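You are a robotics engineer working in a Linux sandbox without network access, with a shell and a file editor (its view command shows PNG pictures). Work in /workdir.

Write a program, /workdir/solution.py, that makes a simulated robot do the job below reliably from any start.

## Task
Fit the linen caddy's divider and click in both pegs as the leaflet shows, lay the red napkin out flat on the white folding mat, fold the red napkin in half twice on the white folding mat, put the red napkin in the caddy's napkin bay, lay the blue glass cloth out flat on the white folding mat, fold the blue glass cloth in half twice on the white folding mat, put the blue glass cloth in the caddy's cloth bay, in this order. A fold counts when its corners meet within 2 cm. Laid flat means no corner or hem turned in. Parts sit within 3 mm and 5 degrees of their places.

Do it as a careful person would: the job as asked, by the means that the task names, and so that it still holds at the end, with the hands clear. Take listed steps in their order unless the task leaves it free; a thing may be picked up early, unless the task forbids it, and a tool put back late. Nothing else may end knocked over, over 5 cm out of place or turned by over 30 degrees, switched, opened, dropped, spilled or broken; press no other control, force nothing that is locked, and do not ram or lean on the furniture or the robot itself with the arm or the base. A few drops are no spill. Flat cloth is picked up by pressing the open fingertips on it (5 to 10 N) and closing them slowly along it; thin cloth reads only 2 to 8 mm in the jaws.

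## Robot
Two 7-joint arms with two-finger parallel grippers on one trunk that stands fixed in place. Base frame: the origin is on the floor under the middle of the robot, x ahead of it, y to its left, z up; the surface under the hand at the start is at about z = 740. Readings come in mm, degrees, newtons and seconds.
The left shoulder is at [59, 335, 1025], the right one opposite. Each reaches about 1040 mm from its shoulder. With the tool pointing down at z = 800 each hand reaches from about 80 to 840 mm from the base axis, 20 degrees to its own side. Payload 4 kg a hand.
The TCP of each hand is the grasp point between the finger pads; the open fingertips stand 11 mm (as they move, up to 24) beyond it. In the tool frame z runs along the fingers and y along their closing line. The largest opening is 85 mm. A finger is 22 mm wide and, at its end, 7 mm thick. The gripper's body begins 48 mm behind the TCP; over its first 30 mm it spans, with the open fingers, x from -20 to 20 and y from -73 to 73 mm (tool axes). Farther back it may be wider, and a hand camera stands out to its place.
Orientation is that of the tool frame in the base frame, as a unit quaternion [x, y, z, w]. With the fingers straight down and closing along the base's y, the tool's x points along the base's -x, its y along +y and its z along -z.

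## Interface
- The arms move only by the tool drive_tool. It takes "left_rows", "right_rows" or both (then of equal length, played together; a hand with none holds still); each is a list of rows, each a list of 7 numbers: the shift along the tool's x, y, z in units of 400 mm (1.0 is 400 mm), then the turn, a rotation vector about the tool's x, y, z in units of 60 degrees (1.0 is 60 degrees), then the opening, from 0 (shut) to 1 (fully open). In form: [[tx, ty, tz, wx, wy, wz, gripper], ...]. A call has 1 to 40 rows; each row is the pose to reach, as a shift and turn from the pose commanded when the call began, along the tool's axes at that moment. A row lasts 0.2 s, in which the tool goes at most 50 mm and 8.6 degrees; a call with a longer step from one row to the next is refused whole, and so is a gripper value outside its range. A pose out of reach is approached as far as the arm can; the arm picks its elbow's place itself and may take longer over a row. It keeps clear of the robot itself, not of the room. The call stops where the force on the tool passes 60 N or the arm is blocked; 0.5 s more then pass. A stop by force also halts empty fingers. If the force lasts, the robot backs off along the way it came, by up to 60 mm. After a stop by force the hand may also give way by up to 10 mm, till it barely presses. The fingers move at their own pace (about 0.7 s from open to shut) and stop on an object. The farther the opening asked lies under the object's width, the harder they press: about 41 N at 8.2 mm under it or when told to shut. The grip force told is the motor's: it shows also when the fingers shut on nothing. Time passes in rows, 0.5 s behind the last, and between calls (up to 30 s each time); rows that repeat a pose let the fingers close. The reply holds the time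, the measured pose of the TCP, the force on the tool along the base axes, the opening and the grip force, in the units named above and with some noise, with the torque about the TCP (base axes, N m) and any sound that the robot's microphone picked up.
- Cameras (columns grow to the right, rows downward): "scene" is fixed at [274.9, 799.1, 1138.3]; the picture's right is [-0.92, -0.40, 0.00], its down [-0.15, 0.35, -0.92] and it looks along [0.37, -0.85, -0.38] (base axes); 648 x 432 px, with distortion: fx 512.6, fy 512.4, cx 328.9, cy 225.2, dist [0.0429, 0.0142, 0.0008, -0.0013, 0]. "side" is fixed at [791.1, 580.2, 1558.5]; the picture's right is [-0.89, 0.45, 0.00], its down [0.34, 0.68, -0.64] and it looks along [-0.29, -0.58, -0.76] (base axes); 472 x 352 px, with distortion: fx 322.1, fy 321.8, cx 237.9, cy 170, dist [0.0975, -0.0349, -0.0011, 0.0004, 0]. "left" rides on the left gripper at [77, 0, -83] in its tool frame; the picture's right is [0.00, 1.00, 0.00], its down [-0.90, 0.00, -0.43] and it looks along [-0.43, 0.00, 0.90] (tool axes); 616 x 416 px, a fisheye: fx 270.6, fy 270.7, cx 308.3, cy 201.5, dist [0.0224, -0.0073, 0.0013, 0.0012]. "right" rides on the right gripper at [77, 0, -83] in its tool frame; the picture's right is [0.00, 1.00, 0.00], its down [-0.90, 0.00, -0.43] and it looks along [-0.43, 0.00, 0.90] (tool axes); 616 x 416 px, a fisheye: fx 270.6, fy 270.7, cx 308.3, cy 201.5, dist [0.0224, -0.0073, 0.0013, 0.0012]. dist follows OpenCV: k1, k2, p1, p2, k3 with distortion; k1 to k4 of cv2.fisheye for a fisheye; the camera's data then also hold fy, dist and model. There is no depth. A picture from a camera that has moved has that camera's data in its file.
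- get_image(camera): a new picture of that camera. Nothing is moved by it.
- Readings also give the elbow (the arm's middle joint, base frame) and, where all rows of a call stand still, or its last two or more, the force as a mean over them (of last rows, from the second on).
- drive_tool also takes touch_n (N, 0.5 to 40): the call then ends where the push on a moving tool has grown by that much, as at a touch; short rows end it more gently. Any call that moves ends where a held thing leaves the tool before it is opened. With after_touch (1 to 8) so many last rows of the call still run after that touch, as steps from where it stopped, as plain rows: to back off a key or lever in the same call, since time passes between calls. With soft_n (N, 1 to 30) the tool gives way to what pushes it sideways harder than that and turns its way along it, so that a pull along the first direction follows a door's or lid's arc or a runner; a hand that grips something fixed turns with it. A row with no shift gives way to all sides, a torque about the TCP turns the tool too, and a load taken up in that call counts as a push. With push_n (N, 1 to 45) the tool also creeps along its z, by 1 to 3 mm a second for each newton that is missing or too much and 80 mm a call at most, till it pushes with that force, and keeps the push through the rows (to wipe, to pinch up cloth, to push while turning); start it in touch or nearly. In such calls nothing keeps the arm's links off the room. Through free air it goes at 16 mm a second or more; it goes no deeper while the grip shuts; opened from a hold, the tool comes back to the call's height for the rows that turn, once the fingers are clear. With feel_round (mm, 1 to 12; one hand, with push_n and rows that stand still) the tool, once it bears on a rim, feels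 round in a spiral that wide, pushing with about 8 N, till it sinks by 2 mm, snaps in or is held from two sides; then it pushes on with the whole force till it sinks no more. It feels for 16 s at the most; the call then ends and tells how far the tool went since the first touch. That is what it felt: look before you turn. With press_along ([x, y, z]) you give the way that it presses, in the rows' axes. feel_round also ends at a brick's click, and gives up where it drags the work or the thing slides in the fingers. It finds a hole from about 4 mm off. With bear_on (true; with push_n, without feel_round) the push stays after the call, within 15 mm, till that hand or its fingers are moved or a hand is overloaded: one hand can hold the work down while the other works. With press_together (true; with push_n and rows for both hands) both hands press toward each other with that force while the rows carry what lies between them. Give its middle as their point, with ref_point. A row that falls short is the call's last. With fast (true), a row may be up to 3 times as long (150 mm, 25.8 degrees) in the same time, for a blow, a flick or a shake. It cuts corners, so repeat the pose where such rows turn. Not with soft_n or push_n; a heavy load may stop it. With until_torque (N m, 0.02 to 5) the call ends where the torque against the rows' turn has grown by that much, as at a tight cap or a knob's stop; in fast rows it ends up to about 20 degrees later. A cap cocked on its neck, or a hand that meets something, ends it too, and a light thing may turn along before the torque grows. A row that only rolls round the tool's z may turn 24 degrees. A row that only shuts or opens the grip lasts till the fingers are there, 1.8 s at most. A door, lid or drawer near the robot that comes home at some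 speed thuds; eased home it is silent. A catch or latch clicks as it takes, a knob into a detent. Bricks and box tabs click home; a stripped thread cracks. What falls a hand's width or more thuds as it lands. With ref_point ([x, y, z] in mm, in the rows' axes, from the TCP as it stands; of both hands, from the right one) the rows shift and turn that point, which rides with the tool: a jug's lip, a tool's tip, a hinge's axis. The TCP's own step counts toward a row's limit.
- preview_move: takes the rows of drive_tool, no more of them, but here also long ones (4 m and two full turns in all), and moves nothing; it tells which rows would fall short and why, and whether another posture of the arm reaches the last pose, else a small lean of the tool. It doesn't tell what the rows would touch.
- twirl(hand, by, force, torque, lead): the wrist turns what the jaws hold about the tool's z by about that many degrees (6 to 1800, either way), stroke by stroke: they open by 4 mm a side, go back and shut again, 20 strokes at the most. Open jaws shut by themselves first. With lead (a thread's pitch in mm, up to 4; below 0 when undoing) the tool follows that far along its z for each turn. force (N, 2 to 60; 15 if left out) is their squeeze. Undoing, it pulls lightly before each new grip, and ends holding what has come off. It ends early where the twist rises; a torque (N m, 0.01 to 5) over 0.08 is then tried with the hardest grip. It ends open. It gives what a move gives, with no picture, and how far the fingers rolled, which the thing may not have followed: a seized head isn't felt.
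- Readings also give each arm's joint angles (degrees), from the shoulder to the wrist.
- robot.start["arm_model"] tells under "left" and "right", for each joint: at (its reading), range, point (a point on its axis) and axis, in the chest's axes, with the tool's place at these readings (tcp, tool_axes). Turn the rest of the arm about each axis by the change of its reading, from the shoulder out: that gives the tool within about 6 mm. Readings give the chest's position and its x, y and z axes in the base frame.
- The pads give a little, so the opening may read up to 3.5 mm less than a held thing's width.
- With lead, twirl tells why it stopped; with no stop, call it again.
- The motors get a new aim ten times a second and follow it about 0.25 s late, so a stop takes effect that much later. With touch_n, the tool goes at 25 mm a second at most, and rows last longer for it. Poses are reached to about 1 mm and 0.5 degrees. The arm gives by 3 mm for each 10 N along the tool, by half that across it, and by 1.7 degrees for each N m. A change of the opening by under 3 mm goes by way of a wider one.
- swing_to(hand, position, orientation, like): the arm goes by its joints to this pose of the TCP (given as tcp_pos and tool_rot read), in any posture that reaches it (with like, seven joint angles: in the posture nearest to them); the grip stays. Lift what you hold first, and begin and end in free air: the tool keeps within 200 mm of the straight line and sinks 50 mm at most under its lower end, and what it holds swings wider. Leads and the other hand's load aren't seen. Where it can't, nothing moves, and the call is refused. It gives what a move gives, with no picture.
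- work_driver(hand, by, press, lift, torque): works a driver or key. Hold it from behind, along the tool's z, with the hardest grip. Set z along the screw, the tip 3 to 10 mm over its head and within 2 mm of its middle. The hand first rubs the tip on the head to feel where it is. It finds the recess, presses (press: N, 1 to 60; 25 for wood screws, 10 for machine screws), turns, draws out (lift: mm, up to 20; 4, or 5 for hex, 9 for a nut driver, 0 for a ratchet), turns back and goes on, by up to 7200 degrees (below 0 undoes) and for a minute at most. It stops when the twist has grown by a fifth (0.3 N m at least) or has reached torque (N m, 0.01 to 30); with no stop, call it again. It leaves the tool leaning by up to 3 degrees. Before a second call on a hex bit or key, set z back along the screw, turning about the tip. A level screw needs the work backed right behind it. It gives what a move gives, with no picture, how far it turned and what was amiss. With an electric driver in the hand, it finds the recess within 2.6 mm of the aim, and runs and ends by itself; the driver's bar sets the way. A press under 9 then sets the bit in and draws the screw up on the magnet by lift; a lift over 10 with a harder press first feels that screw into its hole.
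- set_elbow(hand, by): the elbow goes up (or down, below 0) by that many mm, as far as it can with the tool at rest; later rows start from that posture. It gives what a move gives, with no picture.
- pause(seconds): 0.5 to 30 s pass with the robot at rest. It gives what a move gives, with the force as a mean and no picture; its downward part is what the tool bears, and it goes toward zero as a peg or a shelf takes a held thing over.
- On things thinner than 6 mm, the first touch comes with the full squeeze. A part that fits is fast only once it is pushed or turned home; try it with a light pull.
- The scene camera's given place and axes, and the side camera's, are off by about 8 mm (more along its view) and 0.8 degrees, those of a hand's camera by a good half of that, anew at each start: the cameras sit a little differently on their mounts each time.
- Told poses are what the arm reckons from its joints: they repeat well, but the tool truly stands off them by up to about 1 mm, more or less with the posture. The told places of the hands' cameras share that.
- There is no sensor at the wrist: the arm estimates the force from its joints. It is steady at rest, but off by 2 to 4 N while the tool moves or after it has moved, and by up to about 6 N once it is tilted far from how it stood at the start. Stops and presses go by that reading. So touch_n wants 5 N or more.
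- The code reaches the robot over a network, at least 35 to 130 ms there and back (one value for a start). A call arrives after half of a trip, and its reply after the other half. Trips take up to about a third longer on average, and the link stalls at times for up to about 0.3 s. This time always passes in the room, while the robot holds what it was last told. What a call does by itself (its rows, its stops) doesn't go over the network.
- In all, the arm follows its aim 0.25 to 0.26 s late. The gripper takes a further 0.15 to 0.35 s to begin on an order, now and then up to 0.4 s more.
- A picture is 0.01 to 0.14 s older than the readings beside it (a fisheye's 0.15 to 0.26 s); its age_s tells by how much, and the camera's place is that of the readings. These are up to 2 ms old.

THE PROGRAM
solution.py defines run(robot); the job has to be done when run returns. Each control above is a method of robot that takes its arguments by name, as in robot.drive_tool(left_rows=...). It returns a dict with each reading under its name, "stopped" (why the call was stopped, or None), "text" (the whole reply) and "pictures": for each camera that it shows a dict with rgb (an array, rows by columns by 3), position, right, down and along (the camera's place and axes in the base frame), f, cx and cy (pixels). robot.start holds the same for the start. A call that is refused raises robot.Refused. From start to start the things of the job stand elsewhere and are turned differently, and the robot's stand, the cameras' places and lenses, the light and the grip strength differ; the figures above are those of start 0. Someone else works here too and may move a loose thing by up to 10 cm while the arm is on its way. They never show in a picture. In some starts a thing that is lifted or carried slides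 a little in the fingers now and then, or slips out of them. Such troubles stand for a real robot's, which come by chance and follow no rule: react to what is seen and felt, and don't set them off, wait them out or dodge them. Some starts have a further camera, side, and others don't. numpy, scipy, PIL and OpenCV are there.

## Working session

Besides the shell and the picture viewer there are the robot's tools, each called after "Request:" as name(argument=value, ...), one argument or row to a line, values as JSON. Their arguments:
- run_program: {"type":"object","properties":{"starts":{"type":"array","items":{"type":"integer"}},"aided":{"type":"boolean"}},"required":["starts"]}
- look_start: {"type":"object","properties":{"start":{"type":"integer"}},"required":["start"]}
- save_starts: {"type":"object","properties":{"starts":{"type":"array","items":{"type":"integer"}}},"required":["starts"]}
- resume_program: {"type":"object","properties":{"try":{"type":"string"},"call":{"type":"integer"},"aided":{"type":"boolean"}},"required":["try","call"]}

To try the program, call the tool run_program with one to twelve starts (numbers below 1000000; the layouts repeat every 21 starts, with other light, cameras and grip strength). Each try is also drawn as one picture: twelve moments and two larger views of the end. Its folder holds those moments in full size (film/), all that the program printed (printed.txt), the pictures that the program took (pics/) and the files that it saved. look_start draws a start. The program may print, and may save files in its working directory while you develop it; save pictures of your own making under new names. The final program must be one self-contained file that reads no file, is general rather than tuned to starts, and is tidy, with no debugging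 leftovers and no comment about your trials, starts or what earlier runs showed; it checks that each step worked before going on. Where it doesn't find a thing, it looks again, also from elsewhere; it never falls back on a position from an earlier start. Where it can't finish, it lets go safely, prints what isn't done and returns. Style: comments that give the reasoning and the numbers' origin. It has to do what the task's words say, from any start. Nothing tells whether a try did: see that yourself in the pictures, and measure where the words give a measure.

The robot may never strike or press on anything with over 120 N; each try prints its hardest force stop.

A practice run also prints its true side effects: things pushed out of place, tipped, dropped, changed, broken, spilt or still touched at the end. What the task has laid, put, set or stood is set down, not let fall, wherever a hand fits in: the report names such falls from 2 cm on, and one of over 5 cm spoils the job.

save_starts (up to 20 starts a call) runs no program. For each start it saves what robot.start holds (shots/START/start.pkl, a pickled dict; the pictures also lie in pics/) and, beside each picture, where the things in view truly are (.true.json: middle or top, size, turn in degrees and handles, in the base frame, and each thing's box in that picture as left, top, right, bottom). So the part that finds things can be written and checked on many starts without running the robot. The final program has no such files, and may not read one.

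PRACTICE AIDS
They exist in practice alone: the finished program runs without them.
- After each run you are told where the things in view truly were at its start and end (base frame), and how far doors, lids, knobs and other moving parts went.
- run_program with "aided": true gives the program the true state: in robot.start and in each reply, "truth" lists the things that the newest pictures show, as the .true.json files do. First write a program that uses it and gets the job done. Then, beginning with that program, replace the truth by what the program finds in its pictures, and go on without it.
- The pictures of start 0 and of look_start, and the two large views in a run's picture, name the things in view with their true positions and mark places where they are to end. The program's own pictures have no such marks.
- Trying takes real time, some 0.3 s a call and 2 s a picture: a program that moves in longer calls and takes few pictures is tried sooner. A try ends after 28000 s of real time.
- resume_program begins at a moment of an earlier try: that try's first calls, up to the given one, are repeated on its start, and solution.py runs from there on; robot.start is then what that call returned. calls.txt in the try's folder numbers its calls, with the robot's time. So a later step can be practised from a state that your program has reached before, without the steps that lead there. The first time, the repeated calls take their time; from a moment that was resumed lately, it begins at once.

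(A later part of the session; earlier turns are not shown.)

```bash
cd /workdir; wc -l src/*; cat src/85_fold.py src/88_stow.py src/90_main.py
```

```text
   119 src/10_geometry.py
   385 src/20_motion.py
   172 src/30_eyes.py
   206 src/40_find.py
    96 src/50_bench.py
   105 src/70_outline.py
   278 src/75_hands.py
   119 src/78_touch.py
   415 src/79_parts.py
   296 src/80_cloth.py
   303 src/85_fold.py
    67 src/88_stow.py
    73 src/90_main.py
  2634 total


# ---------------------------------------------------------------- folding
# A corner is named by its `ways`: the outward directions of its two edges, the fold's direction first.

def corner_of(outline, ways):
    """Where the outermost edges within 32 mm of a corner would meet."""
    corner = outline.box[np.argmax(outline.box @ sum(ways))]
    for _ in range(3):
        local = (outline.rim - corner) @ np.transpose(ways)
        corner = corner + sum(way * max(local[(np.abs(local[:, 1 - k] + 16) < 16) & (np.abs(local[:, k]) < 70), k], default=0)
                              for k, way in enumerate(ways))
    return corner


def corner_grip(bench, outline, ways, width, pitch):
    """A pinch on a corner, along its diagonal. The inner finger must stand still, else it drags the whole cloth."""
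    corner, inward = corner_of(outline, ways), -unit(sum(ways))
    near = outline.rim[length(np.cross(outline.rim - corner, inward)) < 11]
    tip = corner + min((near - corner) @ inward, default=0) * inward
    grips = [edge_grip(bench, tip, inward, width - nearer, 9 - nearer, (width - nearer) * np.radians(pitch)) for nearer in range(0, 17, 2)]
    return next((grip for grip in grips if grip.sweep == grip.width), grips[0])


def peeling_course(bench, grip, roll):
    """A pinch on two layers, and a lift that bares the mat below them. Only upright does it catch the lower one."""
    return [pinch_station(bench, grip._replace(care=0.6)),
            Station([at(anchor(grip) + 30 * grip.inward, MAT_TOP + 40)], grip.inward, -8, 0.29, 0, roll)]


def peel(bench, colour, hand, grip, poses):
    """Carry out a peeling course. Returns what pinch() does, or None if a layer stayed behind and the other was laid back."""
    bot = bench.bot
    deeper = pinch(bench, {hand: grip}, poses, P['press2'])
    bot.go({hand: poses[hand][1:2]}, step=25, rest=2)
    below = grip.edge + grid(np.arange(12, 29, 2), np.arange(-4, 5, 2)) @ np.array([grip.inward, np.cross(UP, grip.inward)])
    cam = bench.eyes.look(hand)
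    seen = shown(cam, colour, below)
    print('  left behind? %.2f of %d' % ((seen > 0.5).mean(), np.isfinite(seen).sum()), (seen.reshape(9, 5) > 0.5).sum(1), in_jaws(bench, [hand]))  #DEV
    cv2.imwrite('behind%03d.jpg' % bot.state['time_s'], cam['rgb'][..., ::-1])  #DEV
    if (seen > 0.5).mean() < 0.12:
        return deeper
    place, axes, _ = poses[hand][0]
    place = place + (grip.sweep - grip.width / 2 + deeper[hand]) * grip.inward
    bot.go({hand: [(place + 20 * UP + 10 * grip.inward, axes, None), (place + 7 * UP, axes, None)]}, step=25, rest=1)
    release(bench, {hand: -grip.inward}, wipe=10)
    return None


def folding_course(grip, end, way, roll):
    """From above a pinch over to `end`, where the corner points along `way`."""
    start, swing = at(anchor(grip), MAT_TOP), wrap(bearing(way) - bearing(grip.inward))
    # The arc stays a tenth inside the half circle about the crease, so the lower half isn't lifted.
    return [Station([start + (end - start) * s + np.sin(np.pi * s) ** 0.8 * 0.45 * length(end - start) * UP],
                    turn(UP, s * swing) @ grip.inward, 20 * s * s - 3, 0.29, 0, roll)
            for s in np.arange(1, 8) / 8] + [release_station(end, way, 20, wipe=10)._replace(roll=roll * (abs(roll) > 12) / 2)]


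def halved(outline, way):
    """The outline that a fold along this way should leave. The crease takes 15 mm."""
    side = np.cross(UP, way)
    ring = [corner_of(outline, (way, sign * side)) for sign in (1, -1)]
    ring += [(corner_of(outline, (way, sign * side)) + corner_of(outline, (-way, sign * side))) / 2 + 7 * way for sign in (-1, 1)]
    return Outline(np.concatenate([np.linspace(ring[k - 1], ring[k], 100, endpoint=False) for k in range(4)]), True)


def fold_options(bench, outline, way, side, second, wider=0, enough=0):
    """The ways to share a fold between the hands, as (cost, grips, poses, ways at the end), until one costs less than `enough`.

    The first grip is the one toward `side`, which for the second fold is the open side."""
    sides = np.outer((1, -1), side)
    pinches, spares, (ahead, aside) = P['second'] if second else P['first']
    grips = [corner_grip(bench, outline, (-way, each), width + more, pitch) for each, (width, pitch), more in zip(sides, pinches, (wider, 0))]
    ways = unit(way + sides)
    # What lies outside the inner finger is tucked up in the jaws, and comes down again when they open.
    tucks = [grip.width - grip.outside - spare for grip, spare in zip(grips, spares)]
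    ends = np.array([corner_of(outline, (way, each)) for each in sides]) - np.array(tucks)[:, None] * ways + ahead * way + aside * side
    # The cloth between the hands doesn't stretch.
    excess = unit(ends[1] - ends[0]) * max(length(ends[1] - ends[0]) - length(anchor(grips[1]) - anchor(grips[0])) - 8, 0)
    ends += np.outer((0, -1) if second else (0.5, -0.5), excess)
    options = []
    # Half a cloth apart, the hands are too wide to stand upright. They roll away from each other, or one gives way.
    for *rolls, room in ((12, 12, 28), (22, 22, 23), (36, 0, 22), (0, 36, 22), (48, -12, 18), (32, 32, 16)) if second else ((0, 0, 28),):
        rolls = rolls * np.cross(way, sides)[:, 2]
        courses = [[pinch_station(bench, grip)] + folding_course(grip, at(end, MAT_TOP + (P['level2'] if second else P['level1'])), along, rolled)
                   for grip, end, along, rolled in zip(grips, ends, ways, rolls)]
        if second:
            # The open corner is taken first. Beside the crease one layer brings the other along, so that hand may lean.
            peeling = peeling_course(bench, grips[0], rolls[0] + 6 * np.cross(way, side)[2])
            courses[0][:2] = peeling + peeling[1:]
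            courses[1][0] = courses[1][0]._replace(care=0.03)
        for hands in itertools.permutations(HANDS):
            taken = dict(zip(hands, grips))
            if (taken['left'].edge - taken['right'].edge)[1] > -60:
                cost, poses = plan(bench, dict(zip(hands, courses)), facing_away(taken) if second else None, room=room)
                if second and poses:
                    place, axes, _ = poses[hands[1]][0]
                    place = place - 70 * side + 25 * UP
                    poses[hands[1]].insert(0, (place, bench.bot.arm[hands[1]].eased([place, place + 48 * UP], axes), None))
                # A fold needs the whole sweep, to catch every layer and to keep the cloth in its place.
                options.append((cost + 28 - room + 0.3 * np.abs(rolls).max() + 30 * sum(grip.sweep < grip.width for grip in grips), taken, poses, dict(zip(hands, ways))))
        if min(option[0] for option in options) < enough:
            break
    return options


def fold(bench, colour, outline, way, side, second, wider=0):
    """Carry two corners over to the other two. The result is False if a layer stayed behind and nothing was folded."""
    bot, options = bench.bot, fold_options(bench, outline, way, side, second, wider, 30)
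    print('  fold options', [(np.round(o[0]).item(), ''.join(h[0] for h in o[1])) for o in options], round(bearing(way)))  #DEV
    _, grips, poses, ways = first_in_reach(bench, options, 300)
    mark(bench, 'fold', list(grips.values()), [g.sweep for g in grips.values()])  #DEV
    layers(bench, grips, way)  #DEV
    if second:
        one, other = grips
        deeper = peel(bench, colour, one, grips[one], poses)
        if deeper is None:
            return False
        deeper.update(pinch(bench, {other: grips[other]}, {other: poses[other][1:]}))
    else:
        deeper = pinch(bench, grips, poses)
    bot.go({h: [(place - deeper[h] * ways[h], axes, None) for place, axes, _ in poses[h][1 + second:]] for h in grips}, step=25, rest=1)
    print('  over pitch %s lean %s' % ([round(np.degrees(np.arcsin(-bot.axes(h)[:, 2] @ ways[h]))) for h in grips], [round(lean_of(bot.axes(h))) for h in grips]), in_jaws(bench, grips))  #DEV
    stack(bench, 'held')  #DEV
    release(bench, ways, wipe=10)
    stack(bench, 'laid')  #DEV
    return True


def second_way(bench, outline, first):
    """The easier direction for the second fold, as (cost, way)."""
    ways = []
    # After a fold toward the right, the crease faces the caddy and the cloth needn't be turned round.
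    for sign, extra in ((-1, 0), (1, 25)):
        way = sign * bench.mat_axes[:, 1]
        ways.append((extra + min(option[0] for option in fold_options(bench, outline, way, first, True, enough=60)), way))
        print('   ways', round(bearing(first)), round(bearing(way)), np.round(ways[-1][0]))  #DEV
        if ways[0][0] < 70:
            break
    return min(ways, key=lambda way: way[0])


def fold_ways(bench, outline):
    """The directions of the two folds that the arms find easiest. Toward the robot, the corners end away from the holder."""
    x, y = bench.mat_axes.T[:2]
    plans = []
    for first, extra in ((-x, 0), (x, 15)):
        cost, second = second_way(bench, halved(outline, first), first)
        plans.append((cost + extra + min(option[0] for option in fold_options(bench, outline, first, y, False)), first, second))
        if plans[0][0] < 105:
            break
    return min(plans, key=lambda plan: plan[0])[1:]


def turn_down(bench, corners, layers):
    """Smooth the tips of some corners, given as (place, ways), of a cloth with so many layers."""
    smooth(bench, [(corner - 64 * unit(sum(ways)), unit(sum(ways))) for corner, ways in corners], layers)


def edges_at(cam, colour, corner, ways):
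    """How far out each of a corner's two edges lies, along its last 45 mm."""
    steps = np.arange(-70, 35, 0.5)
    patch = np.nan_to_num(shown(cam, colour, corner + steps[:, None, None] * ways[0] + steps[:, None] * ways[1]), nan=1) > 0.5
    patch = cv2.morphologyEx(patch.astype(np.uint8), cv2.MORPH_CLOSE, cv2.getStructuringElement(cv2.MORPH_ELLIPSE, (25, 25)))
    return np.array([each[steps > -32][:, (steps > -45) & (steps < -5)].sum(0) / 2 - 32 for each in (patch, patch.T)])


def draw_out(bench, colour, corner, ways, short, unsure=False):
    """Draw the upper layers out at a corner, along those of its ways where they may be short. Tells if they got there.

    The layers look alike, but the outline starts to follow the finger when the upper ones reach it.
    If it is `unsure` whether they stick out instead, they are first pushed in as long as it follows."""
    bot, outward, options = bench.bot, unit(sum(ways)), []
    point = corner - (48 + 10 * unsure) * ways[0] - (40 + 8 * unsure) * ways[1]
    point = at(point, bench.floor(point) + 3)
    for hand, veer in itertools.product(HANDS, (0, -45, 45, -90, 90)):
        # The camera stands over the corner.
        station = Station([point, point + 30 * outward], turn(UP, veer - 90) @ outward, 0, 0.6, 2, 0, 0.02)
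        cost, poses = plan(bench, {hand: [station]}, {hand: (1,)})
        options.append((cost + 0.003 * veer ** 2, hand, poses[hand][0][1], veer))
    cost, hand, axes, veer = min(options, key=lambda option: option[0])
    if cost > 150:
        raise Unreached('no fingertip gets there')

    def slide(path):
        bot.drive({hand: [(each, axes, 0) for each in path]}, push_n=FINGER_PUSH)
        cam = bench.eyes.look(hand)
        cv2.imwrite('draw%04d.jpg' % (10 * bot.state['time_s']), cam['rgb'][..., ::-1])  #DEV
        return edges_at(cam, colour, corner, ways)

    place, proud = touching(point, axes), short & unsure
    approach(bench, {hand: (place, axes)})
    edges = slide([place + rise * UP for rise in (16, 7, 7, 7, 7)])
    for _ in range(6):
        if proud.any():
            before, edges = edges, slide([bot.place(hand) - step * proud @ np.array(ways) for step in (4, 7, 7)])
            proud = proud & (np.percentile(before, 85, axis=1) - np.percentile(edges, 85, axis=1) > 3)
            stack(bench, 'push %s%d %s shrunk %s' % (hand[0], veer, ((bot.place(hand) - place) @ np.transpose(ways)).round(), np.percentile(before, 85, axis=1) - np.percentile(edges, 85, axis=1)))  #DEV
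    first = edges
    for _ in range(13 + 4 * unsure):
        if short.any():
            before, edges = edges, slide([bot.place(hand) + step * short @ np.array(ways) for step in (2, 3.5, 3.5)])
            # The lower layers creep along too, but by a quarter of the finger's way at the most.
            lately, wholly = (ndimage.median_filter(edges - then, (1, 15)).max(1) for then in (before, first))
            short = short & (lately < 2.4) & (wholly < 4.4)
            stack(bench, 'draw %s%d %s z%.1f grown %s %s' % (hand[0], veer, ((bot.place(hand) - place) @ np.transpose(ways)).round(), (bot.place(hand) - place)[2], wholly, lately))  #DEV
    lift_off(bench, [hand])
    stack(bench, 'drawn')  #DEV
    return not short.any()


def overhangs(bench, colour, bases, tag):
    """The outline, and how far it has grown past the lower layer's corners, given as (place, ways), along each of their ways."""
    outline = see_cloth(bench, colour, np.mean([base - 70 * sum(ways) for base, ways in bases], 0))
    report(bench, tag, outline)  #DEV
    overs = np.array([np.array(ways) @ (corner_of(outline, ways) - base) for base, ways in bases])
    print('   overs', overs.round().tolist())  #DEV
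    if overs.max() > 45 or overs.min() < -15:
        raise Setback('the cloth has shifted')
    return outline, overs


def align(bench, colour, bases):
    """Bring the upper half's corners over the lower half's. Returns the outline and the most that it still sticks out."""
    outline, overs = overhangs(bench, colour, bases, 'ONCE')
    for _ in range(2):
        # What the upper half sticks out at one end, it falls short at the other. It is wanted 5 mm toward
        # the first end, since it gains that much at the other on the inside of the second crease.
        excess = overs[0, 1] - overs[1, 1] - 5
        aside = excess * (abs(excess) > 6) * bases[0][1][1]
        # Pushed toward the crease, the cloth springs back by about 4 mm.
        shifts = [-aside - over[0] * (over[0] > 9) * ways[0] for over, (_, ways) in zip(overs, bases)]
        if length(np.array(shifts)).max() < 4:
            break
        nudge(bench, [(at(corner_of(outline, ways) - 34 * sum(ways), MAT_TOP), shift) for (_, ways), shift in zip(bases, shifts)
                      if length(shift) > 4], bases[0][1][0], FINGER_PUSH)
        outline, overs = overhangs(bench, colour, bases, 'ONCE')
    if overs[:, 0].min() < 3:
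        for (base, ways), over in zip(bases, overs):
            if over[0] < 3 and not draw_out(bench, colour, base, ways, np.array([True, False])):
                raise Setback('a corner has fallen short')
        outline, overs = overhangs(bench, colour, bases, 'ONCE')
    return outline, overs.max()


def diagonal(bench, outline, ways, veer):
    """The line to stroke along, from the closed corner to the open one. All four layers are equally long on it."""
    closed, corner = corner_of(outline, (-ways[0], -ways[1])), corner_of(outline, ways)
    # The top layer has the longest way round the last crease, so the stroke veers off from that. It ends before
    # the tips, which would wrap round the finger.
    tip = corner - P['stop'] * unit(sum(ways)) + veer * unit(ways[0] - ways[1])
    return at(closed, bench.floor(outline.middle) + 4), at(tip, bench.floor(outline.middle) + 4)


def align_four(bench, colour, base, ways):
    """Bring the upper two of four layers over the lower two's corner `base`. Returns the outline."""
    outline, veer = overhangs(bench, colour, [(base, ways)], 'TWICE')[0], P['veer']
    for _ in range(2):
        try:
            stroke(bench, *diagonal(bench, outline, ways, veer))
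        except Unreached:
            turn_down(bench, [(base, ways)], 4)
        outline, (over,) = overhangs(bench, colour, [(base, ways)], 'TWICE')
        veer = np.clip(P['veer'] + 0.7 * (over[1] - over[0]), -5, 25)
    for _ in range(2):
        # A curled tip lies some millimetres inside the outline, so that may stick out a little.
        proud = over > (13, 11)
        if proud.any():
            nudge(bench, [(at(base - 30 * sum(ways), MAT_TOP + 3), -((over - 3) * proud) @ np.array(ways))], ways[0], FINGER_PUSH)
            outline, (over,) = overhangs(bench, colour, [(base, ways)], 'TWICE')
    if np.any(over < 5):
        reached = draw_out(bench, colour, base, ways, over < 5)
        outline, (over,) = overhangs(bench, colour, [(base, ways)], 'TWICE')
        if not reached:
            raise Setback('a corner has fallen short')
    if over.max() > 22 or not is_quarter(outline, colour):
        raise Setback("the corners of the second fold don't meet")
    return outline


def is_quarter(outline, colour):
    """Whether an outline is that of the cloth folded twice: its creases add a little to a quarter."""
    return 0.2 < outline.area / CLOTH_SIDES[colour].prod() < 0.33 and length(outline.box - np.roll(outline.box, 1, 0)).max() < 205


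def fold_twice(bench, colour, outline):
    """Returns the folded cloth's outline and the ways of its open corner."""
    first, second = fold_ways(bench, outline)
    bases = [(corner_of(outline, ways), ways) for ways in ((first, second), (first, -second))]
    fold(bench, colour, outline, first, second, False)
    for attempt in range(3):
        turn_down(bench, bases[attempt > 0:], 2)
        stack(bench, 'smoothed')  #DEV
        outline, apart = align(bench, colour, bases)
        checkpoint(bench, 'once')  #DEV
        if apart > 25 or not 0.44 < outline.area / CLOTH_SIDES[colour].prod() < 0.6:
            raise Setback("the corners of the first fold don't meet")
        second = second_way(bench, outline, first)[1]
        ways = second, first
        base = corner_of(outline, ways)
        if fold(bench, colour, outline, second, first, True, 9 * attempt):
            return align_four(bench, colour, base, ways), ways
    raise Setback('the fingers catch only one layer')


# ---------------------------------------------------------------- into the bay

def crease_grip(bench, outline, ways):
    """A wide pinch on the last crease, which holds all four layers. Wider, it would draw them apart."""
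    ends = [corner_of(outline, (-ways[0], sign * ways[1])) for sign in (1, -1)]
    point, inward = np.mean(ends, 0), np.cross(UP, unit(ends[1] - ends[0]))
    inward, offsets = inward * np.sign(inward @ ways[0]), outline.rim - point
    # The outer finger has to clear whatever sticks out most across its width.
    near = (length(np.cross(offsets, inward)) < 12) & (length(offsets) < 40)
    return edge_grip(bench, point + min(offsets[near] @ inward, default=0) * inward, inward, *P['stowgrip'])._replace(care=0.05)


def stowing_course(bench, bay, grip, middle):
    """Draw the folded cloth by its last crease over the mat, then square over the rim and into the bay.

    It stays low and trails, since a hanging cloth opens like a book. `middle` is where its middle lies."""
    ahead, start = bench.caddy.y, at(anchor(grip), CADDY_FLOOR)
    bay = bay + (grip.edge - middle) @ np.cross(UP, grip.inward) * np.cross(ahead, UP)
    # Dragged sideways, the cloth turns about a point 85 mm behind the fingers. It does so 160 mm before the wall,
    # which its corners then clear.
    pivot = bay - (BAY_HALF + 160) * ahead
    back = unit(start + 100 * grip.inward - pivot)
    veer, swing = wrap(bearing(back) - bearing(grip.inward)), wrap(bearing(-ahead) - bearing(back))
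    # Stations are told along the pinch's inward way, which points back from the way that the cloth goes.
    course = [pinch_station(bench, grip), Station([start + 10 * grip.inward + 55 * UP], grip.inward, -20, 0.29),
              Station([(start + pivot - 85 * back) / 2 + 55 * UP], turn(UP, 0.8 * veer) @ grip.inward, -20, 0.29)]
    course += [Station([pivot - 85 * each + 55 * UP], each, -20, 0.29) for each in turn(UP, np.linspace(0, swing, 5)) @ back]
    # The crease's drooping ends pass over the rim. It stands 21 mm tall in the jaws, and falls 25 mm short of the far wall.
    end = BAY_HALF - 46
    return course + [Station([bay + along * ahead + rise * UP], -ahead, -pitch, 0.6, opening) for along, rise, pitch, opening in (
        (-135, P['over'], 20, 0), (-60, P['over'], 20, 0), (15, 62, 15, 0), (end, 38, 8, 0), (end, 13, 8, 16))]


def stow(bench, colour, outline, ways):
    """Put the folded cloth in its bay."""
    bot, grip, options = bench.bot, crease_grip(bench, outline, ways), []
    for hand, facing in itertools.product(HANDS, (1, -1)):
        cost, poses = plan(bench, {hand: stowing_course(bench, bench.caddy.bay(colour), grip, outline.middle)}, {hand: (facing,)})
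        options.append((cost, {hand: grip}, poses))
    print('  stow options', [round(o[0]) for o in options])  #DEV
    _, grips, poses = first_in_reach(bench, options, 250)
    mark(bench, 'stow', [grip], [grip.sweep])  #DEV
    hand, = grips
    pinch(bench, grips, poses, 8)
    stack(bench, 'gripped')  #DEV
    if P['stowsnap']:  #DEV
        for k in range(1, len(poses[hand]) - 1):  #DEV
            bot.go({hand: poses[hand][k:k + 1]}, step=20, rest=1); stack(bench, 'station%d' % k); snap(bench, 's%d' % k, ('scene',))  #DEV
        poses[hand][1:] = poses[hand][-1:]  #DEV
    bot.go({hand: poses[hand][1:]}, step=20, rest=2)
    swing = turn(UP, bearing(-bench.caddy.y) - bearing(grip.inward)); _L['second'], _L['first'] = (swing @ each for each in ways)  #DEV
    stack(bench, 'down'); stow_snap(bench, 'down')  #DEV
    bot.drive({hand: [(bot.place(hand) - back * bot.axes(hand)[:, 2], bot.axes(hand), 16) for back in (0, 0.3, 0, 0.3, 4, 12, 24, 40, 70)]})


def seen_in_bay(bench, colour):
    """The outline of the folded cloth in its bay. Its raised edges seem to lie up to 15 mm farther out than they do."""
    caddy = bench.caddy
    outline = see_cloth(bench, colour, caddy.bay(colour))
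    report(bench, 'STOWED', outline)  #DEV
    if np.abs(caddy.local(outline.rim) - caddy.local(caddy.bay(colour)))[:, :2].max() > BAY_HALF + 15:
        raise Setback('it has not come down inside its bay')
    if not is_quarter(outline, colour):
        raise Setback('it has come unfolded')
    return outline


# ---------------------------------------------------------------- the job

def carry_over(bench, colour, outline, ways):
    """Stow the folded cloth. It gets another try while it still lies folded on the mat."""
    for attempt in range(3):
        if attempt:
            outline = see_cloth(bench, colour, bench.mat)
            if not is_quarter(outline, colour) or bench.floor(outline.middle) != MAT_TOP:
                break
        try:
            return stow(bench, colour, outline, ways)
        except Setback as trouble:
            print('Carrying the %s cloth: %s.' % (colour, trouble))
            put_down(bench)
    raise Setback('it did not get into its bay')


def put_away(bench, colour):
    """Lay a cloth flat, fold it twice and put it in its bay. Whatever goes wrong, it is laid flat again."""
    around = bench.on_mat(0, -350)
    for _ in range(8):
        if bench.bot.state['time_s'] > PATIENCE:
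            break
        try:
            # The caddy is loose, and the hands work close beside it.
            bench.measure_caddy()
            outline = lay_flat(bench, colour, around)
            checkpoint(bench, 'flat'); cs(bench, 'FLAT')  #DEV
            around = bench.mat
            outline, ways = fold_twice(bench, colour, outline)
            bench.measure_caddy()
            ways = carry_over(bench, colour, outline, ways)
            around = bench.caddy.bay(colour)
            _L['second'], _L['first'] = ways; stack(bench, 'free')  #DEV
            bench.measure_caddy()
            return settle(bench, colour, ways)
        except Setback as trouble:
            print('The %s cloth needs doing again: %s.' % (colour, trouble))
            _L.clear()  #DEV
            put_down(bench)
    raise Setback('too many tries have failed')


def run(robot):
    bench = Bench(robot)
    steps = [('finding the mat and the caddy', bench.survey),
             ('fitting the divider', lambda: fit_divider(bench)),
             ('clicking in the blue peg', lambda: fit_peg_home(bench, 'blue')),
             ('clicking in the red peg', lambda: fit_peg_home(bench, 'red')),
             ('folding and stowing the napkin', lambda: put_away(bench, 'red')),
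             ('folding and stowing the glass cloth', lambda: put_away(bench, 'blue'))]
    while steps:
        try:
            steps[0][1]()
        except (Setback, robot.Refused) as trouble:
            print('Stopped (%s). Not done: %s.' % (trouble, ', '.join(name for name, _ in steps)))
            break
        print('DONE', steps[0][0], bench.bot.state['time_s'])  #DEV
        steps.pop(0)
    stand_clear(bench)


def stand_clear(bench):
    """Let go of whatever is still held, and take both hands away from the work."""
    bot = bench.bot
    try:
        if bench.caddy is not None and any(bot.holding(h) for h in HANDS):
            put_down(bench)
        bot.travel({h: bot.parked(h) for h in HANDS})
    except (Setback, bot.api.Refused) as trouble:
        print('The hands could not be parked: %s.' % trouble)
```

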